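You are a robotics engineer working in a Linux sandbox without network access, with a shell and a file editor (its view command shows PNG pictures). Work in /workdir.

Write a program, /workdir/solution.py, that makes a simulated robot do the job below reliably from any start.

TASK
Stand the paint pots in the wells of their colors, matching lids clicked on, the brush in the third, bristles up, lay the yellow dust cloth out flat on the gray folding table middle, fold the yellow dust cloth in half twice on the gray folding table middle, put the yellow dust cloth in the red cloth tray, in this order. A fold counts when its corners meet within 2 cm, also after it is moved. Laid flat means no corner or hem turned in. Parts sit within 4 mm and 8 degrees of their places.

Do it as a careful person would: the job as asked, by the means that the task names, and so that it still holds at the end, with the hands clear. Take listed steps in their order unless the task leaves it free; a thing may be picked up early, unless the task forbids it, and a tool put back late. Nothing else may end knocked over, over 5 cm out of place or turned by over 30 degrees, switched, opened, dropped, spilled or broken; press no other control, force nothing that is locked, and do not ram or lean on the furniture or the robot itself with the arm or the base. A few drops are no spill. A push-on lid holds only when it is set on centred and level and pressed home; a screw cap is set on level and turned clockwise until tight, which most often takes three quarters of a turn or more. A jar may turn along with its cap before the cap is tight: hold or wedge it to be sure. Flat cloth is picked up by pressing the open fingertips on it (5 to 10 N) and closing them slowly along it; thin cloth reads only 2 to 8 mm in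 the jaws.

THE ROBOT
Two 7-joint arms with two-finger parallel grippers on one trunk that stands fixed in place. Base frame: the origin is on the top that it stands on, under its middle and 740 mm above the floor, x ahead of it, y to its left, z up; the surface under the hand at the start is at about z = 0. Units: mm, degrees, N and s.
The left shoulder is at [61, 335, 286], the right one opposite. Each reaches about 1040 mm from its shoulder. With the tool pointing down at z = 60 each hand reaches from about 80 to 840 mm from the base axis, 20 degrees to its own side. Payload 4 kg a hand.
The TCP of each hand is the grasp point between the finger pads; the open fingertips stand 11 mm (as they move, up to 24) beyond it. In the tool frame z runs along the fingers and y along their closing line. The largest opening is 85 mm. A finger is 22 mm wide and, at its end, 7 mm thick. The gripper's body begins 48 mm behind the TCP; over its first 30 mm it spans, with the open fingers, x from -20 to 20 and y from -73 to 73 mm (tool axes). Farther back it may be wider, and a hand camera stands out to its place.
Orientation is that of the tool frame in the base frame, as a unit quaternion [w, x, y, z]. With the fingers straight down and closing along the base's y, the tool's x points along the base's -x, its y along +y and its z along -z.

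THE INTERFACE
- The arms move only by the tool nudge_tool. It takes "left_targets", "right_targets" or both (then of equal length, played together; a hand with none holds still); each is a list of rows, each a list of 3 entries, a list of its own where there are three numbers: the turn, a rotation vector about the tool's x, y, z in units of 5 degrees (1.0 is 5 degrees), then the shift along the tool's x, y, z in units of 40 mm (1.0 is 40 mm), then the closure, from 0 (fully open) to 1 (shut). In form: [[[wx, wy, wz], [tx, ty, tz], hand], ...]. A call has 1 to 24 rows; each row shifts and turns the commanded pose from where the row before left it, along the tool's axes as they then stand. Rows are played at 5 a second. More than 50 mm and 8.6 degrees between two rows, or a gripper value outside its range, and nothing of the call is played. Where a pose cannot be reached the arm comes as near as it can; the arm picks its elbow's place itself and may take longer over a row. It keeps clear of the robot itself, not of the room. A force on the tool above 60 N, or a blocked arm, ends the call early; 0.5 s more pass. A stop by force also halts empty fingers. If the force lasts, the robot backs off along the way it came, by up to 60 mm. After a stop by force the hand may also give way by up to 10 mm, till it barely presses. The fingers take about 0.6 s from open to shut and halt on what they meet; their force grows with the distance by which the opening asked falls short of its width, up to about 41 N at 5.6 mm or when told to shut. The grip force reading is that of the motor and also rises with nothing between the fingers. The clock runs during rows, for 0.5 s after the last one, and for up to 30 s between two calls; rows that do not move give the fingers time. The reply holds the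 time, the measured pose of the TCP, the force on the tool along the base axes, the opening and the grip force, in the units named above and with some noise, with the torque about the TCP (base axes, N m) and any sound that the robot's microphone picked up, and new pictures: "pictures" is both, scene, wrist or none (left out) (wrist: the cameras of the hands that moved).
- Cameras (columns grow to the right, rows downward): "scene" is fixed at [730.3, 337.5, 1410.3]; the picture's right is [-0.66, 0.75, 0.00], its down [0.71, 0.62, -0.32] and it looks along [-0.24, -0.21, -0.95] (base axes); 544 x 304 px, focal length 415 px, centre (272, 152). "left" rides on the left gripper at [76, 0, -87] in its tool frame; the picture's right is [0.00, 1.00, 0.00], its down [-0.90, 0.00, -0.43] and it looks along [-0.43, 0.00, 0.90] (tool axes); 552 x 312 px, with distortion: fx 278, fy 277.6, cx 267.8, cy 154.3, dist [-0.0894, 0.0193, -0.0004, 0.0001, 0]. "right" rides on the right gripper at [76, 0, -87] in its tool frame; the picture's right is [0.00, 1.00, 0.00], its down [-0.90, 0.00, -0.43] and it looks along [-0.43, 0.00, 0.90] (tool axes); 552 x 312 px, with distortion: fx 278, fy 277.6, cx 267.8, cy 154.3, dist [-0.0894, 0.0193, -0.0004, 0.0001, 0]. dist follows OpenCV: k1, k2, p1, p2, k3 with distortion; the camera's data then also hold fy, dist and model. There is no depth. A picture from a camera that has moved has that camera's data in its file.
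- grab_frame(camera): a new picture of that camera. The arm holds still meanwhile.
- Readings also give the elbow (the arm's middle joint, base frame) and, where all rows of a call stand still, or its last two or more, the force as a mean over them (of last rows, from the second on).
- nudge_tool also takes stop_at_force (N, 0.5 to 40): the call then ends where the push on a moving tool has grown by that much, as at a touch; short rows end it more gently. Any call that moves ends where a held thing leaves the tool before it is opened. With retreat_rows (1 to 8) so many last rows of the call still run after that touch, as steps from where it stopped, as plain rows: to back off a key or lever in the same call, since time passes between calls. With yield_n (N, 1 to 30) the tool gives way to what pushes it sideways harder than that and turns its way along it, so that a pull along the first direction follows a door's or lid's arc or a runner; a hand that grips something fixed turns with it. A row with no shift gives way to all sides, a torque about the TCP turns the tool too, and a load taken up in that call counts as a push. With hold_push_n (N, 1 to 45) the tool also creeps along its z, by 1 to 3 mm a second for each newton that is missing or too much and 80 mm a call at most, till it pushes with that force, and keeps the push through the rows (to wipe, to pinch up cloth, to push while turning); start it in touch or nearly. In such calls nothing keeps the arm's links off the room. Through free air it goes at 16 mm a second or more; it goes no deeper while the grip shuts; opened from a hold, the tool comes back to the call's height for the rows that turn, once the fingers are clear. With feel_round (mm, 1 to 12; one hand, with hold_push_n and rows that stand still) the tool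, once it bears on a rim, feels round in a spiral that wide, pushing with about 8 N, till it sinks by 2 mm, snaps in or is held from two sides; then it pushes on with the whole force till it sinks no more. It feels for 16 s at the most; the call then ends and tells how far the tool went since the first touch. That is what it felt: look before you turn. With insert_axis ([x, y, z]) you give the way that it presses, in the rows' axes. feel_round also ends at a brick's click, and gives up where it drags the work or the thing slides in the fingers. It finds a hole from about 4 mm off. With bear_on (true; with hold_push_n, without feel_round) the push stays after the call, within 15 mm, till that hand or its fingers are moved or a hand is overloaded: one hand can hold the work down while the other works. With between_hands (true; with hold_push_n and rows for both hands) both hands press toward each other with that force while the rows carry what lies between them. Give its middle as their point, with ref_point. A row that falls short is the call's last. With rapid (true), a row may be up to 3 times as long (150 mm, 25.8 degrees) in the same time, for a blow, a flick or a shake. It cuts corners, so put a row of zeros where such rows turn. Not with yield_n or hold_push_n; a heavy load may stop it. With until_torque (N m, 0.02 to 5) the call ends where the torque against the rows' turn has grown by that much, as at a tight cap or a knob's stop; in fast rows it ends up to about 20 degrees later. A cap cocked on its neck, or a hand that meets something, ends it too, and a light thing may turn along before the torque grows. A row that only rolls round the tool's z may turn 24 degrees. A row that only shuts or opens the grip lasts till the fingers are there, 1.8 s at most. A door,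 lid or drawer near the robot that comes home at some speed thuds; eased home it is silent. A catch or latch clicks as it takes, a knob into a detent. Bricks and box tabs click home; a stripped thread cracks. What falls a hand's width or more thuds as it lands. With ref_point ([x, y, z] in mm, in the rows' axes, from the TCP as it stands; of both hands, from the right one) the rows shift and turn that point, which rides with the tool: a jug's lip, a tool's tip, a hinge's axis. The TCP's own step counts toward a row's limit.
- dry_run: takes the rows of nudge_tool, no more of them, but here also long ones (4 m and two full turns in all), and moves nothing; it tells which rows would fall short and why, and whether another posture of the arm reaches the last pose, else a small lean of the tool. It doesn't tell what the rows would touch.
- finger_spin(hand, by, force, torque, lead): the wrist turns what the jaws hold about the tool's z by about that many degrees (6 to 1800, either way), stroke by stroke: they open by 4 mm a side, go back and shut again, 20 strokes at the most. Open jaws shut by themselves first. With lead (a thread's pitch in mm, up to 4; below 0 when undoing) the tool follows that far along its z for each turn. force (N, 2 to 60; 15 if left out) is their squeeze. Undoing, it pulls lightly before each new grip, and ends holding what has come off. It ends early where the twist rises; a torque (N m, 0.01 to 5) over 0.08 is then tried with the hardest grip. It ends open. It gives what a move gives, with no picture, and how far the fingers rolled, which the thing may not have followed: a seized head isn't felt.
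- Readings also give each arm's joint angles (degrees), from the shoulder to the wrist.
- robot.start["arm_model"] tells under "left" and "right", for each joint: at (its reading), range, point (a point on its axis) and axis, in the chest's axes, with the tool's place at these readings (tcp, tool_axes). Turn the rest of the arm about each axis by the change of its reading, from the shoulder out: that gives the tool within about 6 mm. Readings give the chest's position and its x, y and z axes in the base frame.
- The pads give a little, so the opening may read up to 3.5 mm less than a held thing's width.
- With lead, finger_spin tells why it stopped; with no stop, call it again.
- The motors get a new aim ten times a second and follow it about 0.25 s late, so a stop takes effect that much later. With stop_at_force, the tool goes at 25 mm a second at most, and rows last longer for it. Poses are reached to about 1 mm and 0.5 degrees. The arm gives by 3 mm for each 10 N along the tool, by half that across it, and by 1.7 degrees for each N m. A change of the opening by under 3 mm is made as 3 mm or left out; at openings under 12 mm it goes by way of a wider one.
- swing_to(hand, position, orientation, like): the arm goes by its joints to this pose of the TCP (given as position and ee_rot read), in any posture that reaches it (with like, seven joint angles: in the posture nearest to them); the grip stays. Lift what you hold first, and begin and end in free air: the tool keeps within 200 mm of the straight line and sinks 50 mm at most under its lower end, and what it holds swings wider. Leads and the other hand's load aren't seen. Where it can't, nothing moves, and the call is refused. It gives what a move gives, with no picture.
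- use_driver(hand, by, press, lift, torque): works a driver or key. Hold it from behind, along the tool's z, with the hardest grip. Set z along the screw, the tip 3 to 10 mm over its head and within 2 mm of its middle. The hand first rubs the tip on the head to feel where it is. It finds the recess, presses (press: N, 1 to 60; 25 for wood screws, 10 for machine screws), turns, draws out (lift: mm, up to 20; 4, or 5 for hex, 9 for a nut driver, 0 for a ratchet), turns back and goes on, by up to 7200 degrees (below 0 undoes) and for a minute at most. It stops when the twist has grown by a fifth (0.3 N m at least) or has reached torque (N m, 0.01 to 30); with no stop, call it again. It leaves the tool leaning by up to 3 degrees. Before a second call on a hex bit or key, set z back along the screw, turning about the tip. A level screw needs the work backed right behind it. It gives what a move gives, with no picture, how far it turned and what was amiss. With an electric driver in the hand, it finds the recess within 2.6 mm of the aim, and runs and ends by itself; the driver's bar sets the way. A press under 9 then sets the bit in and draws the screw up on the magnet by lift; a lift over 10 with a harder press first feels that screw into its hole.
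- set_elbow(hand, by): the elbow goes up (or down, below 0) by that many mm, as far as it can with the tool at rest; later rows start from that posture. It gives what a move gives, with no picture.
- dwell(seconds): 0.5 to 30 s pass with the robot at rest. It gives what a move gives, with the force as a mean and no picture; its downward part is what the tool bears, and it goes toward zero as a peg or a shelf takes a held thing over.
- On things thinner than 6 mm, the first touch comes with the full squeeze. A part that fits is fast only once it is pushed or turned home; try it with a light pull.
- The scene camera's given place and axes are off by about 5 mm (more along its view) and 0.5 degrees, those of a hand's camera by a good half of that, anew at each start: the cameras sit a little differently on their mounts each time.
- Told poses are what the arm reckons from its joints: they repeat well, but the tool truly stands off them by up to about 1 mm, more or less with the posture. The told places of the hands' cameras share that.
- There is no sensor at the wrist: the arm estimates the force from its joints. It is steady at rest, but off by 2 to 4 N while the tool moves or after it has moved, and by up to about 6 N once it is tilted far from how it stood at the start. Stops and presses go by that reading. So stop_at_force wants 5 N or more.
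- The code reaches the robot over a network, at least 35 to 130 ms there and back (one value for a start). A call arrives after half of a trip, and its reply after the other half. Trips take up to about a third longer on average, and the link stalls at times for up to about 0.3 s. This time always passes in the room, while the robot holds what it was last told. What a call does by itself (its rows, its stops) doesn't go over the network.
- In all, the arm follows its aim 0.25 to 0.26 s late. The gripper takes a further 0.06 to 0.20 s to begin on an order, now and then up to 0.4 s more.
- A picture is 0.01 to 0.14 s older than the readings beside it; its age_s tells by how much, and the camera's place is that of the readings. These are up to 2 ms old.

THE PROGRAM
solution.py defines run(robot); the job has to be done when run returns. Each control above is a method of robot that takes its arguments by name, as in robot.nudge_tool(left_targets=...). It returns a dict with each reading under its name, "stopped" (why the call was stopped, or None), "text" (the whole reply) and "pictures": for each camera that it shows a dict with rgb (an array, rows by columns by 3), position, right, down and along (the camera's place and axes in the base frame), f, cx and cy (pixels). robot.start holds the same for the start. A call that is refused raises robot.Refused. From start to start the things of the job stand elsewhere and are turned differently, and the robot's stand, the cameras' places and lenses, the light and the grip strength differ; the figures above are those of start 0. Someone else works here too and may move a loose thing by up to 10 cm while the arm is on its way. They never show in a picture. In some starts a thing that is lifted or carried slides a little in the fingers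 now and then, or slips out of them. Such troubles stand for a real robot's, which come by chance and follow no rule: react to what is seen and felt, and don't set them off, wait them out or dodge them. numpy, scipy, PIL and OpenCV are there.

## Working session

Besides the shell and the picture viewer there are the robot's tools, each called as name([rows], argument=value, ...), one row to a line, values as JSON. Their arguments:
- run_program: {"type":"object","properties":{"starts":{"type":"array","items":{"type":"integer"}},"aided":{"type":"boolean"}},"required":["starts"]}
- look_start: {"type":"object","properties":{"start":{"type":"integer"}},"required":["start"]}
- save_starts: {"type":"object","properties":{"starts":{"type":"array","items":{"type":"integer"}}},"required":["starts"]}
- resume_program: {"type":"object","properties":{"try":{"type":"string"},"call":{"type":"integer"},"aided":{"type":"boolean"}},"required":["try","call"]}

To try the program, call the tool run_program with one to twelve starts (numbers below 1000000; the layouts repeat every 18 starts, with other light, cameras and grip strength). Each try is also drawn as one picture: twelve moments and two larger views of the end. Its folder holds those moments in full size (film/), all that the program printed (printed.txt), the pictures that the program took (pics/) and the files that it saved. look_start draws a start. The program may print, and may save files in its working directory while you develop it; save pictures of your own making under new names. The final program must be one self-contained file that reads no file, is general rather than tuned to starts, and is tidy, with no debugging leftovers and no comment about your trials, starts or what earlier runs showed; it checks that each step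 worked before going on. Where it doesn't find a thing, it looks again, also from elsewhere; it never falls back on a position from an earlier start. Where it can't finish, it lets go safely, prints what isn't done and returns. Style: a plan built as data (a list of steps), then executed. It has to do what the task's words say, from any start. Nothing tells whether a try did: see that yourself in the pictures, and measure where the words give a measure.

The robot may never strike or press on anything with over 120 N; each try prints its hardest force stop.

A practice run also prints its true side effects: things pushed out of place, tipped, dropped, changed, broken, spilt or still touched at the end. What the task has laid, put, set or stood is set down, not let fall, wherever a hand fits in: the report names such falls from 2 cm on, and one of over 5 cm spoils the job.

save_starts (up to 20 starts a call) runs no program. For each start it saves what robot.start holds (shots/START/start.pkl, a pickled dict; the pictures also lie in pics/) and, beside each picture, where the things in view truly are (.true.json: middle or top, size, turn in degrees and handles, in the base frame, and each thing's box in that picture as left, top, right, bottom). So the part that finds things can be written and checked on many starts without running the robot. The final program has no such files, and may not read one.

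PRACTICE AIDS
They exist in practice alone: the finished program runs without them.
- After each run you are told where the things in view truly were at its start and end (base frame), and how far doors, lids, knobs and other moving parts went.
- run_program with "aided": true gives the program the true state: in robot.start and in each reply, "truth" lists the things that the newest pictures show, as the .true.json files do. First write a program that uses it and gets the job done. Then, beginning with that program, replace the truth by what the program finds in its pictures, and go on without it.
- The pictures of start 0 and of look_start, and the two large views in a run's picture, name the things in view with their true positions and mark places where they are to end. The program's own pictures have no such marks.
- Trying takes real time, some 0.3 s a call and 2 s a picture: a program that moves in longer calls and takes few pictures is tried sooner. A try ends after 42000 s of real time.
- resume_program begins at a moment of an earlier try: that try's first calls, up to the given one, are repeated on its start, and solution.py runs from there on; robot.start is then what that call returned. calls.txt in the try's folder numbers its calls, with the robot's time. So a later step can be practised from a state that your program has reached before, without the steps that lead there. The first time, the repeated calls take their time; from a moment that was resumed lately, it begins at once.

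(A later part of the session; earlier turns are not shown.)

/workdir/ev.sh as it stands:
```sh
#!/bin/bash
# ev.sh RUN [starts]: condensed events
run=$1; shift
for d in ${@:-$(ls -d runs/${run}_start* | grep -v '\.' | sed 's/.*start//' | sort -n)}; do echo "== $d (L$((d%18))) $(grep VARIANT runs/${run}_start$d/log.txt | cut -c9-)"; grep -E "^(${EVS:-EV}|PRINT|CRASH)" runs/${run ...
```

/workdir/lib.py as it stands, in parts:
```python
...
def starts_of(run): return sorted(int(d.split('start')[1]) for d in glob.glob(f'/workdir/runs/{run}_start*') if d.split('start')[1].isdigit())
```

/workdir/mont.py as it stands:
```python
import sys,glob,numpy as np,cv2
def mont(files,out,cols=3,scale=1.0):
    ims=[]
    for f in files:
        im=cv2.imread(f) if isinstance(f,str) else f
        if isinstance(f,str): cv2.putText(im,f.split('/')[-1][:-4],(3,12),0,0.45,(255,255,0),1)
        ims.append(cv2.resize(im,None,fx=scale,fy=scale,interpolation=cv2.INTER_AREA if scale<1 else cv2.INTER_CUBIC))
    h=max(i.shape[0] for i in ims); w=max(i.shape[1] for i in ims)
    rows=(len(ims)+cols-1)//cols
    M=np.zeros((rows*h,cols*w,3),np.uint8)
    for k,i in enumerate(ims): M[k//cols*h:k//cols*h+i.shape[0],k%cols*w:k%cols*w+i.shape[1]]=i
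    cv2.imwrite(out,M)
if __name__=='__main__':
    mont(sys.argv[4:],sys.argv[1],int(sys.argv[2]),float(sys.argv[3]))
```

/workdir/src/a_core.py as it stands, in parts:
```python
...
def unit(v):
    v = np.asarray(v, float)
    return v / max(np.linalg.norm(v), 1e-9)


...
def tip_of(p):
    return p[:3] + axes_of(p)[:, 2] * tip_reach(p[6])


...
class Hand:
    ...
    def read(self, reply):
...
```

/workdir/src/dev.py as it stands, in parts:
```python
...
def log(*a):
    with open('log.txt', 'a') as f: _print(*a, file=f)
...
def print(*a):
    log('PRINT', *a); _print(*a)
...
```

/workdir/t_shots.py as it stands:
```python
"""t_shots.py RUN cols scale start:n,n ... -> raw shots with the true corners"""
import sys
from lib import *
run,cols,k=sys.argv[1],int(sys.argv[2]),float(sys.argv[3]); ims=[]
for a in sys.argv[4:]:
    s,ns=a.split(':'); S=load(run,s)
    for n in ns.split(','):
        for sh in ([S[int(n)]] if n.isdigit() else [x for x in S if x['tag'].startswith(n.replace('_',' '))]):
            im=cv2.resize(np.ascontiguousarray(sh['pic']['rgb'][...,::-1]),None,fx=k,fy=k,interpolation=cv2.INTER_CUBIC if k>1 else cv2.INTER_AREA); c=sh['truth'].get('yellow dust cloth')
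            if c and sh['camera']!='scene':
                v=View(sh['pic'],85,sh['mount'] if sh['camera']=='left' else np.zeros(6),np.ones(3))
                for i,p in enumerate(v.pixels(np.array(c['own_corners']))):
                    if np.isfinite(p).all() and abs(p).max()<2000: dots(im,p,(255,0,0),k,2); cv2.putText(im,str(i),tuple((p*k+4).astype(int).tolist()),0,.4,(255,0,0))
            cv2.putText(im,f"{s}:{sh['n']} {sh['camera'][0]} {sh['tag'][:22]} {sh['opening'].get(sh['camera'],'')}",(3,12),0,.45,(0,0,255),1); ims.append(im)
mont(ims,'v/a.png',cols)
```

View /workdir/v/a.png

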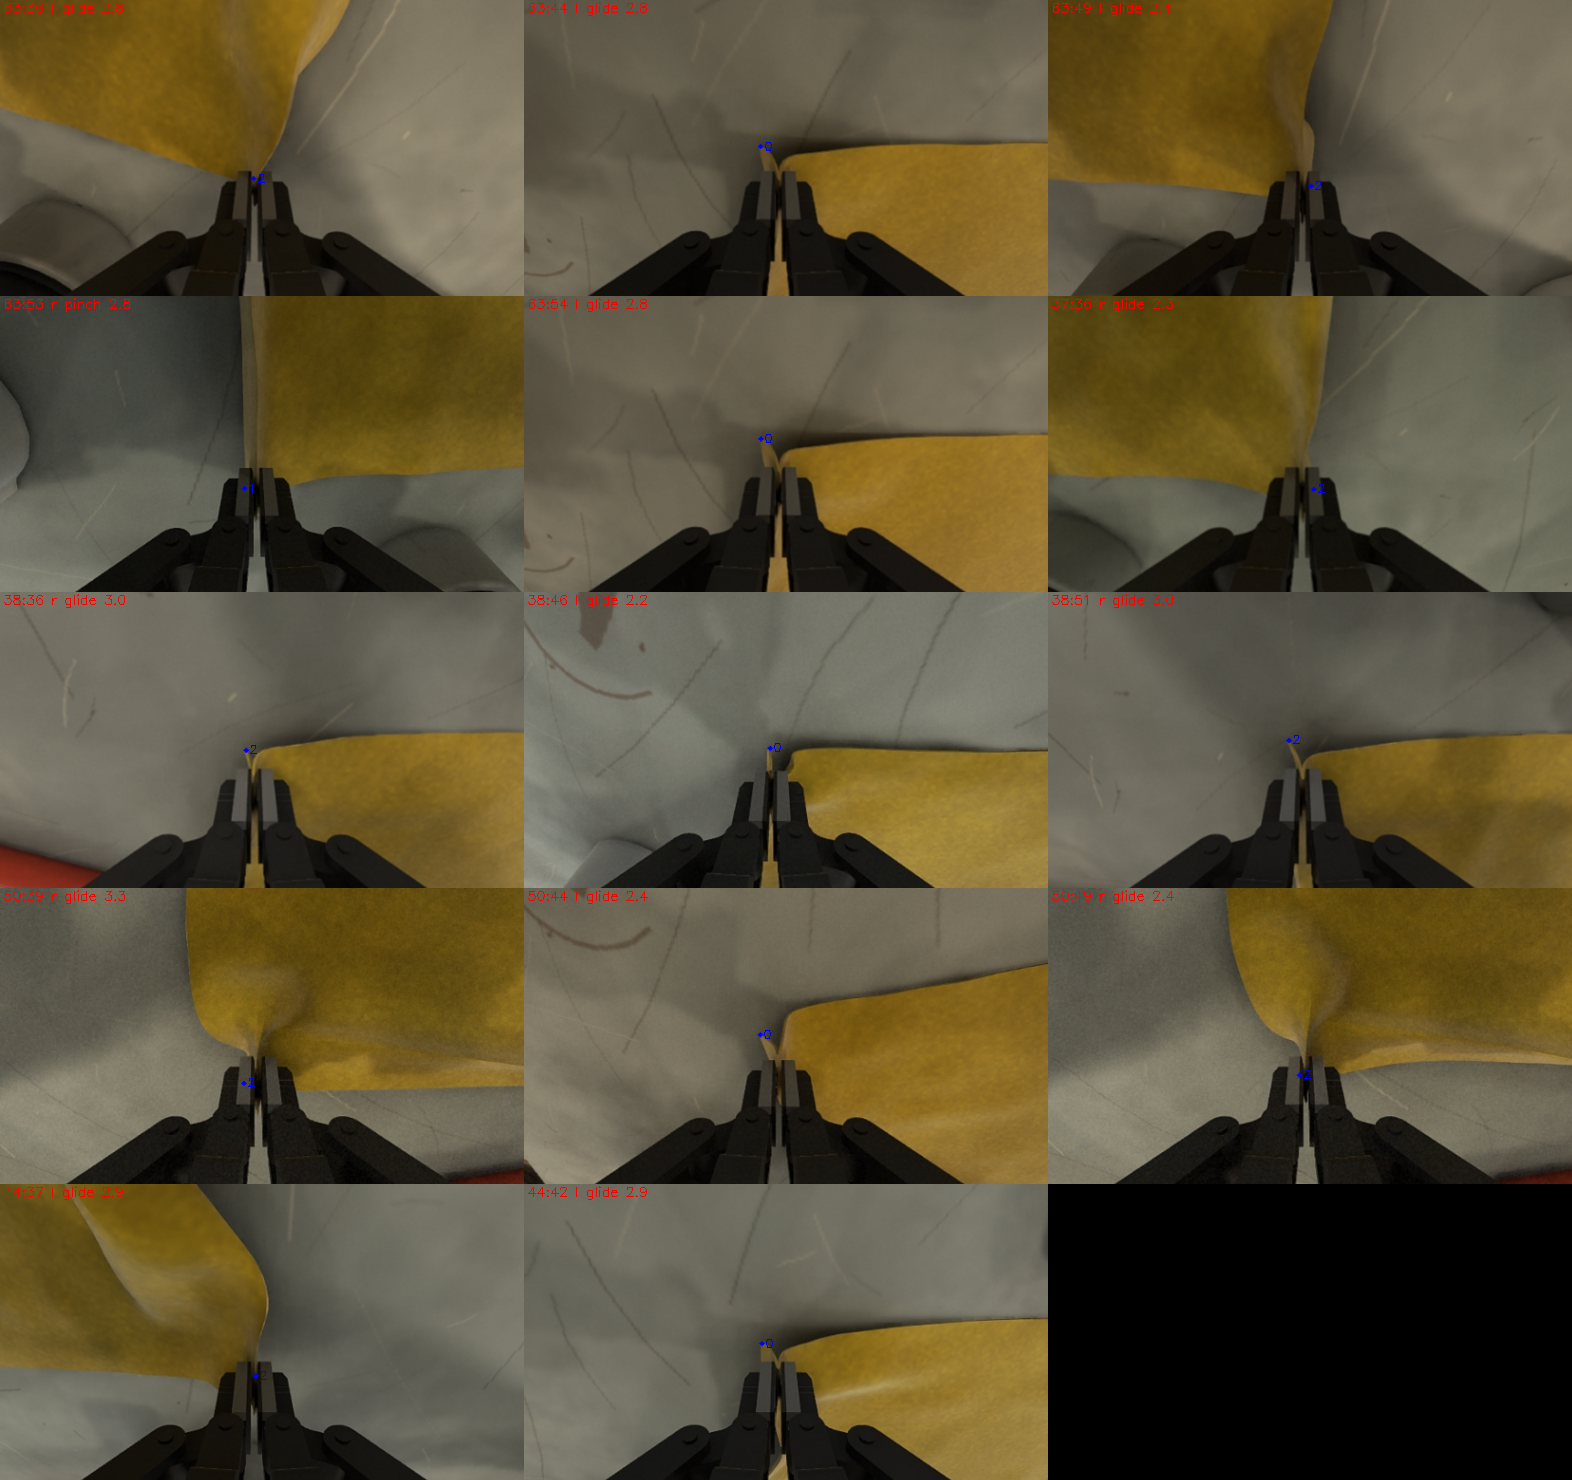

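```bash
cd /workdir && EVS=RES W=200 ./ev.sh 019 | grep -vE "RES (over|pinch|variant)" | cut -c1-190 | grep -E "==|grip2|hang|land|touch|fold1"
```

```text
== 6 (L6) 
RES fold1 n13 open 0.52 top 12 z [3, 2, 1, 1] 03:2 12:7 01:272 23:277 course -60.0 low-top (ahead,left) [([3, 0], [0.0, -1.0]), ([2, 1], [2.0, -7.0])]
== 12 (L12) 
RES fold1 n17 open 0.51 top 7 z [2, 3, 2, 1] 03:3 12:6 01:273 23:279 course -90.0 low-top (ahead,left) [([3, 0], [2.0, 2.0]), ([2, 1], [4.0, -4.0])]
RES grip2 85 [4.9, 6.8] course 15.0 top layer [0, 1]
RES hang n19 tipz 111 OB IB IT OT ahead [  9   5 -11 -29] left [12 12 13  4] z [11  4  5 12] SPREAD 39 top 142.0 [4.3, 6.8]
RES touch n21 tipz 70 OB IB IT OT ahead [-44 -60 -66 -69] left [17 13 16 12] z [1 1 1 1] SPREAD 25 top 102.0 [4.3, 6.8]
RES land now n22 tipz 18 OB IB IT OT ahead [ -86 -100 -103 -103] left [18 15 17 11] z [1 3 6 7] SPREAD 20 top 43.0 [4.3, 6.5]
RES rehang n23 tipz 128 OB IB IT OT ahead [  6   3 -20 -20] left [15 17 10  9] z [28 23 23 29] SPREAD 27 top 159.0 [4.3, 6.5]
RES land early n24 tipz 19 OB IB IT OT ahead [ -87  -96 -103  -97] left [18 18 17 18] z [1 3 7 7] SPREAD 17 top 44.0 [4.3, 6.5]
RES rehang n25 tipz 128 OB IB IT OT ahead [  6   1 -17 -18] left [14 17 10  9] z [28 23 21 27] SPREAD 24 top 159.0 [4.3, 6.5]
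RES land comb n26 tipz 18 OB IB IT OT ahead [ -86  -97 -104 -101] left [17 17 14 12] z [1 3 6 7] SPREAD 19 top 44.0 [4.3, 5.9]
RES rehang n27 tipz 128 OB IB IT OT ahead [  4   0 -19 -20] left [14 16  8  9] z [28 23 18 28] SPREAD 25 top 159.0 [4.1, 5.9]
RES land fast n28 tipz 19 OB IB IT OT ahead [ -87  -97 -105 -102] left [17 18 15 11] z [1 3 6 8] SPREAD 19 top 44.0 [4.1, 5.9]
== 24 (L6) 
RES fold1 n12 open 0.52 top 17 z [1, 2, 5, 3] 03:10 12:10 01:275 23:280 course 165.0 low-top (ahead,left) [([0, 3], [10.0, -3.0]), ([1, 2], [6.0, -8.0])]
RES grip2 64 [3.5, 4.3] course -75.0 top layer [3, 2]
RES hang n14 tipz 121 OB IB IT OT ahead [  2   7 -30 -27] left [ 25  12 -15  16] z [12  2  1 19] SPREAD 53 top 138.0 [3.2, 4.1]
RES touch n16 tipz 80 OB IB IT OT ahead [ -40  -60 -101  -49] left [ 25  13 -10  28] z [2 1 3 1] SPREAD 70 top 98.0 [3.2, 4.1]
RES land now n17 tipz 17 OB IB IT OT ahead [-104 -122 -158 -104] left [ 25  11 -10  21] z [1 1 2 3] SPREAD 64 top 32.0 [3.2, 4.1]
RES rehang n18 tipz 137 OB IB IT OT ahead [  2   0 -38 -26] left [ 24  -4 -27  20] z [27  1  2 36] SPREAD 70 top 155.0 [3.2, 4.1]
RES land comb n19 tipz 17 OB IB IT OT ahead [-103 -146 -177 -103] left [ 25 -10 -42  21] z [1 1 1 3] SPREAD 100 top 33.0 [3.2, 4.1]
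RES rehang n20 tipz 137 OB IB IT OT ahead [  2  -7 -44 -26] left [ 23 -13 -37  22] z [27  1  1 37] SPREAD 80 top 155.0 [3.2, 4.1]
RES land fast n21 tipz 16 OB IB IT OT ahead [-102 -150 -180  -97] left [ 24 -22 -55  31] z [1 1 1 1] SPREAD 120 top 32.0 [3.2, 4.1]
RES rehang n22 tipz 138 OB IB IT OT ahead [ -6 -18 -53 -22] left [ 22 -24 -53  21] z [28  1  1 38] SPREAD 93 top 154.0 [3.2, 4.1]
RES land arc n23 tipz 19 OB IB IT OT ahead [ -73 -128 -161 -101] left [ 26 -25 -57  22] z [1 1 1 1] SPREAD 121 top 36.0 [3.2, 4.1]
== 28 (L10) 
RES fold1 n14 open 0.54 top 17 z [1, 3, 1, 1] 03:38 12:25 01:270 23:278 course -15.0 low-top (ahead,left) [([0, 3], [34.0, 17.0]), ([2, 1], [5.0, -25.0])]
== 42 (L6) 
RES fold1 n13 open 0.54 top 17 z [2, 1, 1, 1] 03:21 12:41 01:274 23:276 course -60.0 low-top (ahead,left) [([3, 0], [7.0, 20.0]), ([1, 2], [37.0, -18.0])]
== 46 (L10) 
RES fold1 n12 open 0.51 top 13 z [2, 2, 1, 1] 03:4 12:4 01:271 23:277 course -15.0 low-top (ahead,left) [([3, 0], [2.0, 3.0]), ([2, 1], [2.0, -4.0])]
RES grip2 54 [6.7, 6.0] course -75.0 top layer [0, 1]
RES hang n15 tipz 125 OB IB IT OT ahead [ 10  -6 -15 -17] left [ -9 -10  -9 -15] z [7 1 1 9] SPREAD 28 top 144.0 [6.7, 6.0]
RES touch n17 tipz 86 OB IB IT OT ahead [-52 -73 -79 -76] left [ -9  -9  -9 -15] z [1 1 2 3] SPREAD 27 top 104.0 [6.7, 6.0]
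RES land now n18 tipz 17 OB IB IT OT ahead [-109 -124 -126 -119] left [ -8  -9  -9 -14] z [1 2 4 4] SPREAD 17 top 32.0 [6.5, 3.1]
RES rehang n19 tipz 143 OB IB IT OT ahead [11  3 -6 -9] left [ -9 -10  -8 -14] z [24 14 14 24] SPREAD 21 top 161.0 [6.0, 3.1]
RES land comb n20 tipz 18 OB IB IT OT ahead [-108 -123 -127 -120] left [ -9 -10  -7 -12] z [1 2 3 5] SPREAD 18 top 32.0 [6.0, 3.1]
RES rehang n21 tipz 143 OB IB IT OT ahead [16 10  3  0] left [ -9 -11  -9 -14] z [25 14 14 24] SPREAD 17 top 162.0 [5.5, 3.1]
RES land fast n22 tipz 18 OB IB IT OT ahead [-105 -124 -127 -119] left [-10 -11  -8 -14] z [1 1 1 5] SPREAD 22 top 32.0 [5.5, 3.1]
RES rehang n23 tipz 143 OB IB IT OT ahead [ 10  -1  -6 -10] left [-10 -12 -11 -15] z [25 14 14 24] SPREAD 21 top 160.0 [4.1, 3.1]
RES land arc n24 tipz 18 OB IB IT OT ahead [ -96 -118 -120 -119] left [-10 -12 -10 -14] z [1 1 1 2] SPREAD 25 top 32.0 [4.1, 3.1]
== 48 (L12) 
RES fold1 n17 open 0.53 top 11 z [1, 1, 2, 3] 03:6 12:5 01:273 23:276 course 45.0 low-top (ahead,left) [([0, 3], [6.0, -1.0]), ([1, 2], [-1.0, -4.0])]
== 60 (L6) 
== 64 (L10) 
RES fold1 n13 open 0.53 top 23 z [1, 3, 1, 1] 03:26 12:21 01:273 23:279 course -15.0 low-top (ahead,left) [([0, 3], [21.0, 15.0]), ([2, 1], [4.0, -21.0])]
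RES grip2 85 [6.4, 5.2] course 60.0 top layer [3, 1]
RES hang n15 tipz 109 OB IB IT OT ahead [  1   9 -15 -19] left [13 -5 13 13] z [ 1  1  1 25] SPREAD 41 top 141.0 [6.4, 5.2]
RES touch n17 tipz 68 OB IB IT OT ahead [-63 -53 -67 -49] left [12 -4 17 16] z [1 1 2 4] SPREAD 25 top 101.0 [6.4, 5.2]
RES land now n18 tipz 18 OB IB IT OT ahead [-104 -102 -104  -83] left [12  1 17 17] z [2 1 4 6] SPREAD 25 top 45.0 [6.4, 3.6]
RES rehang n19 tipz 128 OB IB IT OT ahead [ 7  8 -3 -6] left [12 -6 14 15] z [18  8 18 43] SPREAD 43 top 160.0 [6.0, 3.6]
RES land fast n20 tipz 18 OB IB IT OT ahead [-104 -105 -107  -83] left [10 -8 15 16] z [1 1 2 5] SPREAD 33 top 45.0 [6.0, 3.6]
RES rehang n21 tipz 127 OB IB IT OT ahead [ 9  8 -6 -7] left [11 -6 13 15] z [17  7 17 43] SPREAD 44 top 160.0 [4.8, 3.6]
RES land arc n22 tipz 18 OB IB IT OT ahead [ -99  -98 -102  -84] left [10 -8 12 15] z [1 1 2 5] SPREAD 28 top 46.0 [4.8, 3.6]
RES rehang n23 tipz 127 OB IB IT OT ahead [  8   7 -10 -11] left [13 -3 14 14] z [17  7 17 43] SPREAD 44 top 160.0 [4.4, 3.6]
RES land early n24 tipz 19 OB IB IT OT ahead [-103 -101 -106  -81] left [13  4 15 18] z [3 1 4 6] SPREAD 26 top 47.0 [4.4, 3.6]
== 66 (L12) 
RES fold1 n12 open 0.51 top 10 z [2, 3, 1, 1] 03:3 12:2 01:275 23:279 course -15.0 low-top (ahead,left) [([3, 0], [1.0, 2.0]), ([2, 1], [0.0, -1.0])]
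RES grip2 64 [3.2, 4.9] course 60.0 top layer [0, 1]
RES hang n14 tipz 120 OB IB IT OT ahead [ 40  35 -20 -22] left [24 23 12 11] z [26 25  1  4] SPREAD 67 top 139.0 [3.2, 4.9]
RES touch n16 tipz 80 OB IB IT OT ahead [-12 -17 -77 -83] left [32 19 17 11] z [1 1 1 1] SPREAD 74 top 100.0 [3.2, 4.9]
RES land now n17 tipz 18 OB IB IT OT ahead [ -76  -81 -123 -119] left [34 31 17 12] z [1 1 1 3] SPREAD 50 top 43.0 [3.2, 4.9]
RES rehang n18 tipz 137 OB IB IT OT ahead [32 29 -7 -7] left [29 24 11 10] z [43 39  9 18] SPREAD 55 top 155.0 [2.9, 4.3]
RES land fast n19 tipz 18 OB IB IT OT ahead [ -87  -91 -128 -120] left [33 31 13 11] z [1 1 1 4] SPREAD 46 top 43.0 [2.9, 4.3]
RES rehang n20 tipz 137 OB IB IT OT ahead [  1  31 -17 -18] left [ 20 -13 -36   7] z [33  1  1 17] SPREAD 66 top 155.0 [2.9, 4.3]
RES land arc n21 tipz 18 OB IB IT OT ahead [ -98  -77 -124 -120] left [ 12 -18 -44   2] z [1 1 1 1] SPREAD 62 top 44.0 [2.9, 4.3]
RES rehang n22 tipz 137 OB IB IT OT ahead [  6  32 -18 -16] left [ 22 -28 -53   7] z [35  1  1 18] SPREAD 86 top 154.0 [2.9, 4.3]
RES land early n23 tipz 18 OB IB IT OT ahead [ -92 -104 -157 -118] left [ 27 -31 -73   7] z [2 1 1 1] SPREAD 120 top 44.0 [2.9, 4.3]
== 82 (L10) 
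RES fold1 n12 open 0.51 top 15 z [2, 2, 1, 1] 03:4 12:4 01:270 23:277 course -15.0 low-top (ahead,left) [([3, 0], [2.0, 3.0]), ([2, 1], [2.0, -4.0])]
RES grip2 85 [6.9, 6.9] course 60.0 top layer [0, 1]
RES hang n16 tipz 110 OB IB IT OT ahead [ 12   8  -2 -11] left [15 13 13  8] z [9 3 3 7] SPREAD 24 top 143.0 [6.9, 6.9]
RES touch n18 tipz 70 OB IB IT OT ahead [-50 -63 -68 -70] left [15 12 14 10] z [1 1 2 3] SPREAD 21 top 102.0 [6.9, 6.9]
RES land now n19 tipz 18 OB IB IT OT ahead [ -91 -102 -103 -101] left [17 14 15 10] z [2 1 3 5] SPREAD 12 top 45.0 [6.3, 6.3]
RES rehang n20 tipz 127 OB IB IT OT ahead [  8   6  -2 -12] left [15 14 13  7] z [24 19 18 24] SPREAD 21 top 159.0 [6.0, 6.0]
RES land arc n21 tipz 18 OB IB IT OT ahead [ -83  -96 -101 -103] left [15 12 13  6] z [1 1 2 5] SPREAD 21 top 45.0 [6.0, 6.0]
RES rehang n22 tipz 127 OB IB IT OT ahead [  3   0  -9 -14] left [15 13 12  8] z [24 18 18 24] SPREAD 18 top 160.0 [6.0, 6.0]
RES land early n23 tipz 18 OB IB IT OT ahead [ -94 -103 -106 -103] left [17 15 13  9] z [2 2 2 7] SPREAD 12 top 45.0 [5.7, 5.7]
RES rehang n24 tipz 127 OB IB IT OT ahead [ 7  4 -2 -6] left [15 13 11  8] z [24 17 17 24] SPREAD 14 top 160.0 [5.7, 5.7]
RES land comb n25 tipz 18 OB IB IT OT ahead [ -93 -103 -106 -103] left [17 15 14 10] z [2 1 2 8] SPREAD 14 top 45.0 [5.7, 5.7]
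== 84 (L12) 
RES fold1 n12 open 0.51 top 14 z [2, 2, 1, 1] 03:2 12:3 01:274 23:278 course -15.0 low-top (ahead,left) [([3, 0], [1.0, 1.0]), ([2, 1], [2.0, -3.0])]
```

```bash
cd /workdir && python3 t_shots.py 020 2 1.3 39:51,53 59:59,60; grep -n -A14 "EV 385" runs/020_start39/log.txt | cut -c1-200
```

```text
452:EV 385 pinch [4.5 7.2] lr o85  span 138 cost 1 at [250  50] c15 | n50 open 0.38 top 59 z [2,3,1,1] 03:5 12:11
453-[386.9] play_out<_outed<hang rows 5 real 17  
454-     l 250.5 121.0 162.4 89.6 0.2 -3.4 4.5 | err -1.1 -0.1 -0.1 -0.1 | F 0.1 -2.6 -0.3 | q 63 7 20 130 -8 40 -127
455-     r 251.2 -19.8 162.3 -90.3 -0.1 3.8 7.2 | err 0.3 0.0 -0.1 -0.0 | F -0.1 0.6 -1.4 | q 79 18 28 118 -15 45 -132
456-[389.5] play_out<_outed<glide rows 10 real 26  
457-     l 145.6 95.5 131.0 104.9 -31.5 -11.8 4.5 | err -0.6 0.5 -0.4 -0.1 | F 2.0 -1.4 -0.8 | q 50 24 20 132 -41 57 -103
458-     r 182.4 -40.7 131.5 -75.2 -33.5 -5.0 6.8 | err -0.1 0.2 0.1 -0.2 | F -1.2 1.6 3.0 | q 59 34 18 108 -29 72 -99
459-[391.6] play_out<_outed<glide rows 8 real 23  
460-     l 272.2 129.4 36.6 104.8 -34.4 -12.9 4.5 | err -0.0 0.6 -0.6 -0.2 | F 1.5 -0.7 -0.4 | q 33 47 20 115 -41 61 -87
461-     r 308.8 -6.9 36.5 -75.1 -36.6 -5.8 6.8 | err 0.1 0.2 -0.7 -0.1 | F -1.8 1.0 1.6 | q 48 57 17 83 -30 80 -94
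462-SHOT 51 glide CLOTH [[170, 118, 1], [156, 107, 6], [147, 97, 1], [164, 111, 2]] open 0.24 top 43.0
463-EV 392 glide [4.5, 6.8] | n51 open 0.24 top 43 z [1,2,1,6] SPREAD 31 T[0, 1] OB,IT,OT-IB [[8,-5],[-20,9],[-9,2]]
464-[394.4] play_out<_outed<let_go rows 9 real 16  
465-     l 310.7 139.6 137.4 105.0 -34.1 -13.0 36.5 | err -0.2 0.4 0.2 -0.0 | F 1.2 0.3 -1.1 | q 33 36 24 106 -32 77 -96
466-     r 347.5 3.0 137.1 -75.2 -36.4 -5.5 36.0 | err 0.2 -0.2 -0.1 -0.2 | F 0.0 0.1 0.0 | q 46 52 18 72 -27 95 -99
```

View /workdir/v/a.png

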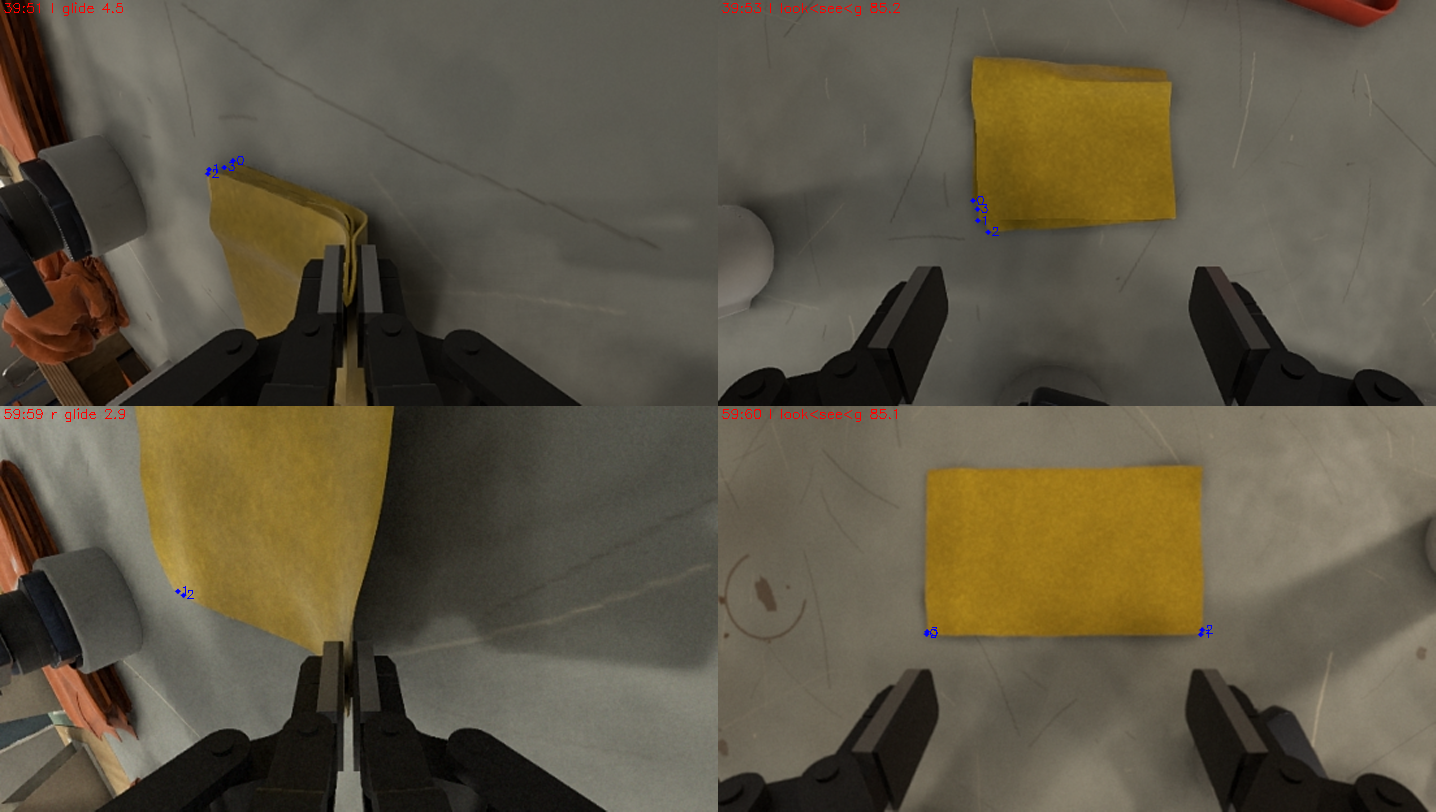

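```bash
cd /workdir && grep -n -B2 -A32 "class Stretch" old/src_019/g_cloth.py | head -80; grep -n -A22 "def glide(self, flight" old/src_019/g_cloth.py; EVS=RES W=150 ./ev.sh 019 | grep -E "==|variant|laid|pinch|over"
```

```text
64-
65-
66:class Stretch(Hold):
67-    """A hold in which the cloth stays in the air while the hands draw apart, as far as the width."""
68-    length = 0.0
69-
70-    @property
71-    def glide(self):
72-        return np.array([(0, self.drop + 45, span) for span in np.linspace(self.span, self.width, 3)[1:]])
73-
74-
75-@dataclasses.dataclass
76-class Flight:
77-    """A planned move: each hand's grip and its keys from the pinch on, and how the cloth lands."""
78-    cost: float
79-    hold: Hold
80-    grips: dict
81-    keys: dict
82-    course: float
83-    shape: np.ndarray           # the landed cloth's corners, the two by the hands first
84-
85-    def part(self, first, last=None):
86-        return [keys[first:last] for keys in self.keys.values()]
87-
88-
89-class ClothHandler:
90-    """Plans and makes single moves with the cloth."""
91-
92-    def __init__(self, scene):
93-        self.scene, self.body = scene, scene.body
94-
95-    # ------------------------------------------------------------ planning
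96-
97-    @staticmethod
98-    def pinch_ways(hand, grip):
279:    def glide(self, flight):
280-        """Lets the pinched cloth hang, and lays it out behind the hands."""
281-        hands = list(flight.keys)
282-        self.body.play_out(Path(*hands).through(flight.part(1, 2), 130).through(flight.part(2, 7), 190).wait(4))
283-        self.body.play_out(Path(*hands).through(flight.part(7, 9), 150).through(flight.part(9, 11), 90))
284-
285-    def let_go(self, flight):
286-        """Lets go of a crease and draws the fingers off it."""
287-        path = Path(*flight.keys).grip(36, 2).wait(1)
288-        self.body.play_out(path.to(*[moved(p, heading(flight.course) * 40, 30) for p in path.ends()], speed=80).up(70))
289-
290-    def set_down(self, flight):
291-        """Lands the held hem. The fingers open, pressed on it, as they stroke onward, and so draw the pinches flat."""
292-        hands, landed = list(flight.keys), [moved(keys[-2], dz=np.linalg.norm(keys[-2, 4:6]) * 0.17) for keys in flight.keys.values()]
293-        self.body.play_out(Path(*hands).to(*landed, speed=60).wait(1))
294-        self.body.play(Path(*hands).wait(3), hold_push_n=7)
295-        self.slide_jaws(hands, np.linspace(12, 44, 5), 7, heading(flight.course) * np.diff(flight.hold.glide[-2:, 0]))
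296-        self.body.play_out(Path(*hands).up(30, speed=90).up(70))
297-
298-    def pat(self, spots, outward, height=2.0):
299-        """Presses creases flat with the shut fingertips, spot after spot, each time coming down outward."""
300-        for _, taken in self.pinches([Grip(spots[-1], bearing(outward), 0.0, 25, height, upright=8)], 1):
301-            (hand, (_, low)), = taken.items()
== 6 (L6) 
RES variant 0 depth 30 38 -4 iron 0
RES pinch (2, 3) [2.9 2.3] course -60.0
RES over n9 open 0.86 top 53 z [1, 1, 27, 23] 03:287 12:284 01:271 23:271
RES laid 97 n11 open 1.0 top 12 z [1, 1, 4, 1] 03:336 12:326 01:272 23:275 flaws [-0.2  1.1  4.5  1.5] 6.938386844917728
== 12 (L12) 
RES variant 4 depth 27 38 -4 iron 0
RES pinch (2, 3) [1.9 2.4] course -45.0
RES over n9 open 0.9 top 50 z [1, 1, 25, 18] 03:285 12:298 01:273 23:273
RES laid 84 n11 open 0.99 top 11 z [1, 1, 1, 1] 03:333 12:318 01:273 23:278 flaws [-5.7 -2.5  5.2 -0. ] 7.226881775206538
RES pinch (0, 1) [2.4 2.7] course 90.0
RES over n13 open 0.88 top 50 z [31, 18, 1, 1] 03:293 12:285 01:279 23:278
RES laid 132 n15 open 1.0 top 8 z [1, 1, 1, 1] 03:331 12:335 01:273 23:279 flaws [ 1.9  3.7 -1.6  5.8] 4.714309061244257
== 24 (L6) 
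RES variant 1 depth 30 28 -4 iron 1
RES pinch (2, 3) [2.9 2.9] course -45.0
RES over n9 open 0.87 top 44 z [1, 1, 17, 12] 03:285 12:289 01:272 23:271
RES laid 95 n11 open 1.0 top 6 z [1, 1, 3, 1] 03:336 12:330 01:271 23:275 flaws [ 2.3  2.8  2.9 -0.1] 7.138340330415598
== 28 (L10) 
RES variant 8 depth 30 38 -4 iron 0
RES pinch (2, 3) [2.8 2.8] course -45.0
RES over n9 open 0.87 top 55 z [1, 1, 25, 20] 03:283 12:283 01:268 23:275
RES laid 83 n11 open 0.98 top 17 z [1, 1, 1, 1] 03:337 12:332 01:269 23:266 flaws [  6.7   1.6 -12.3   0.1] 15.451977401022555
== 42 (L6) 
RES variant 2 depth 30 38 6 iron 0
RES pinch (2, 3) [2.8 2.8] course -60.0
RES over n9 open 0.86 top 51 z [1, 1, 22, 21] 03:284 12:282 01:270 23:273
RES laid 93 n11 open 0.97 top 17 z [1, 1, 3, 3] 03:337 12:331 01:272 23:265 flaws [-23.8   1.5   5.3   1.7] 26.463175668220487
== 46 (L10) 
RES variant 9 depth 30 28 -4 iron 1
RES pinch (2, 3) [2.9 2.9] course -45.0
RES over n9 open 0.88 top 44 z [1, 1, 12, 12] 03:287 12:280 01:269 23:276
RES laid 84 n11 open 0.99 top 8 z [1, 1, 1, 1] 03:334 12:331 01:271 23:274 flaws [ 5.3  3.7 -1.1 -1. ] 6.486779269521732
== 48 (L12) 
RES variant 5 depth 27 28 -4 iron 1
RES pinch (2, 3) [2.  2.4] course -45.0
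RES over n9 open 0.88 top 41 z [1, 1, 18, 8] 03:283 12:299 01:265 23:271
RES laid 91 n11 open 0.98 top 11 z [1, 1, 1, 1] 03:334 12:318 01:273 23:275 flaws [-4.6 -1.4  5.6 -0.4] 7.396303663646729
RES pinch (0, 1) [2.4 2.8] course 90.0
RES over n13 open 0.9 top 40 z [30, 10, 1, 1] 03:297 12:287 01:278 23:276
RES laid 141 n15 open 1.0 top 7 z [1, 1, 1, 1] 03:332 12:333 01:273 23:276 flaws [-0.6  3.7  2.8  3.8] 4.946872262099663
== 60 (L6) 
RES variant 3 depth 30 30 4 iron 1
RES pinch (2, 3) [2.3 2.9] course -60.0
RES over n9 open 0.82 top 45 z [1, 1, 17, 13] 03:289 12:235 01:256 23:269
RES laid 97 n11 open 0.92 top 18 z [1, 1, 2, 1] 03:336 12:288 01:256 23:261 flaws [-21.1 -10.8 -13.5   4.5] 23.33856205255959
RES pinch (0, 1) [2.3 2.9] course 135.0
RES over n13 open 0.88 top 42 z [16, 30, 7, 1] 03:273 12:293 01:253 23:273
RES laid 140 n15 open 0.93 top 16 z [2, 1, 7, 1] 03:269 12:304 01:250 23:274 flaws [ -3.2   4.4 -40.3   5.3] 12.102387577093467
RES pinch (2, 3) [2.9 3.2] course -45.0
RES over n17 open 0.87 top 45 z [1, 1, 17, 12] 03:282 12:273 01:259 23:272
RES laid 188 n19 open 0.99 top 15 z [1, 1, 2, 1] 03:331 12:314 01:261 23:277 flaws [ 5.  -0.5  0.3  3.5] 17.010224875475615
RES pinch (0, 1) [2.9 2.9] course 135.0
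RES over n21 open 0.86 top 46 z [17, 22, 3, 1] 03:286 12:257 01:266 23:278
RES laid 235 n23 open 0.9 top 20 z [1, 5, 3, 1] 03:322 12:261 01:249 23:278 flaws [-49.9   5.6 -26.    3.7] 14.751959133453335
== 64 (L10) 
RES variant 10 depth 30 38 6 iron 0
RES pinch (2, 3) [2.9 2.9] course -45.0
RES over n9 open 0.86 top 55 z [1, 1, 25, 23] 03:283 12:282 01:270 23:275
RES laid 89 n11 open 1.0 top 6 z [1, 1, 1, 1] 03:336 12:331 01:269 23:273 flaws [ 3.8  2.7  1.5 -1.2] 6.536810566857082
== 66 (L12) 
RES variant 6 depth 27 38 6 iron 0
RES pinch (2, 3) [2.9 2.3] course -45.0
RES over n9 open 0.87 top 52 z [1, 1, 18, 18] 03:281 12:283 01:272 23:263
RES laid 90 n11 open 1.0 top 8 z [1, 1, 1, 1] 03:334 12:329 01:272 23:273 flaws [-0.5  4.1  3.4 -2.2] 5.373932478595792
== 82 (L10) 
RES variant 11 depth 30 30 4 iron 1
RES pinch (2, 3) [2.7 2.7] course -45.0
RES over n9 open 0.87 top 47 z [1, 1, 13, 15] 03:287 12:280 01:269 23:277
RES laid 85 n11 open 1.0 top 7 z [1, 1, 1, 1] 03:337 12:332 01:269 23:272 flaws [ 3.3  4.5 -0.3 -0.8] 6.589523231338919
== 84 (L12) 
RES variant 7 depth 27 30 4 iron 1
RES pinch (2, 3) [2.4 2.8] course -45.0
RES over n9 open 0.87 top 41 z [1, 1, 9, 9] 03:285 12:284 01:272 23:265
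RES laid 98 n11 open 1.0 top 7 z [1, 1, 1, 3] 03:331 12:330 01:271 23:273 flaws [ 2.   5.3 -0.2 -3.5] 5.903940372373538
```

```bash
cd /workdir && python3 - <<'E'
import re,numpy as np
from lib import *
for s in starts_of('019'):
    L=open(f'runs/019_start{s}/log.txt').read().split('\n'); out=[]
    for i,l in enumerate(L):
        if l.startswith('[') and ('glide' in l or 'stretch' in l or 'hang' in l) and L[i+1].startswith('     ') and L[i+2].startswith('     ') and L[i+2].strip()[0] in 'lr':
            P=[np.array(m.split('|')[0].split()[1:],float) for m in L[i+1:i+3]]; F=[np.array(m.split('| F')[1].split('|')[0].split(),float) for m in L[i+1:i+3]]
            d=tip_of(P[0])-tip_of(P[1]); u=unit(d)
            out.append(f"{np.linalg.norm(d):.0f}({-F[0]@u:.0f},{F[1]@u:.0f}){'S' if 'stopped' in l else ''}")
        if 'RES grip1' in l: break
    print(s,' '.join(out))
E
```

```text
6 242(4,1) 243(4,2)
12 242(0,-0) 243(-0,0) 241(2,2) 242(3,3)
24 243(0,2) 244(1,1)
28 241(-0,0) 245(-0,-1)
42 242(1,-1) 242(1,-0)
46 242(-0,1) 245(1,1)
48 243(-1,-0) 242(0,-0) 241(2,2) 243(3,5)
60 241(2,1) 244(3,3) 236(6,5) 240(10,9) 244(1,1) 243(0,2) 243(0,0) 242(0,0)
64 242(1,-0) 242(-2,-0)
66 240(1,-1) 240(0,-1)
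82 241(-0,1) 244(-1,-0)
84 240(0,-1) 245(-1,-1)
```

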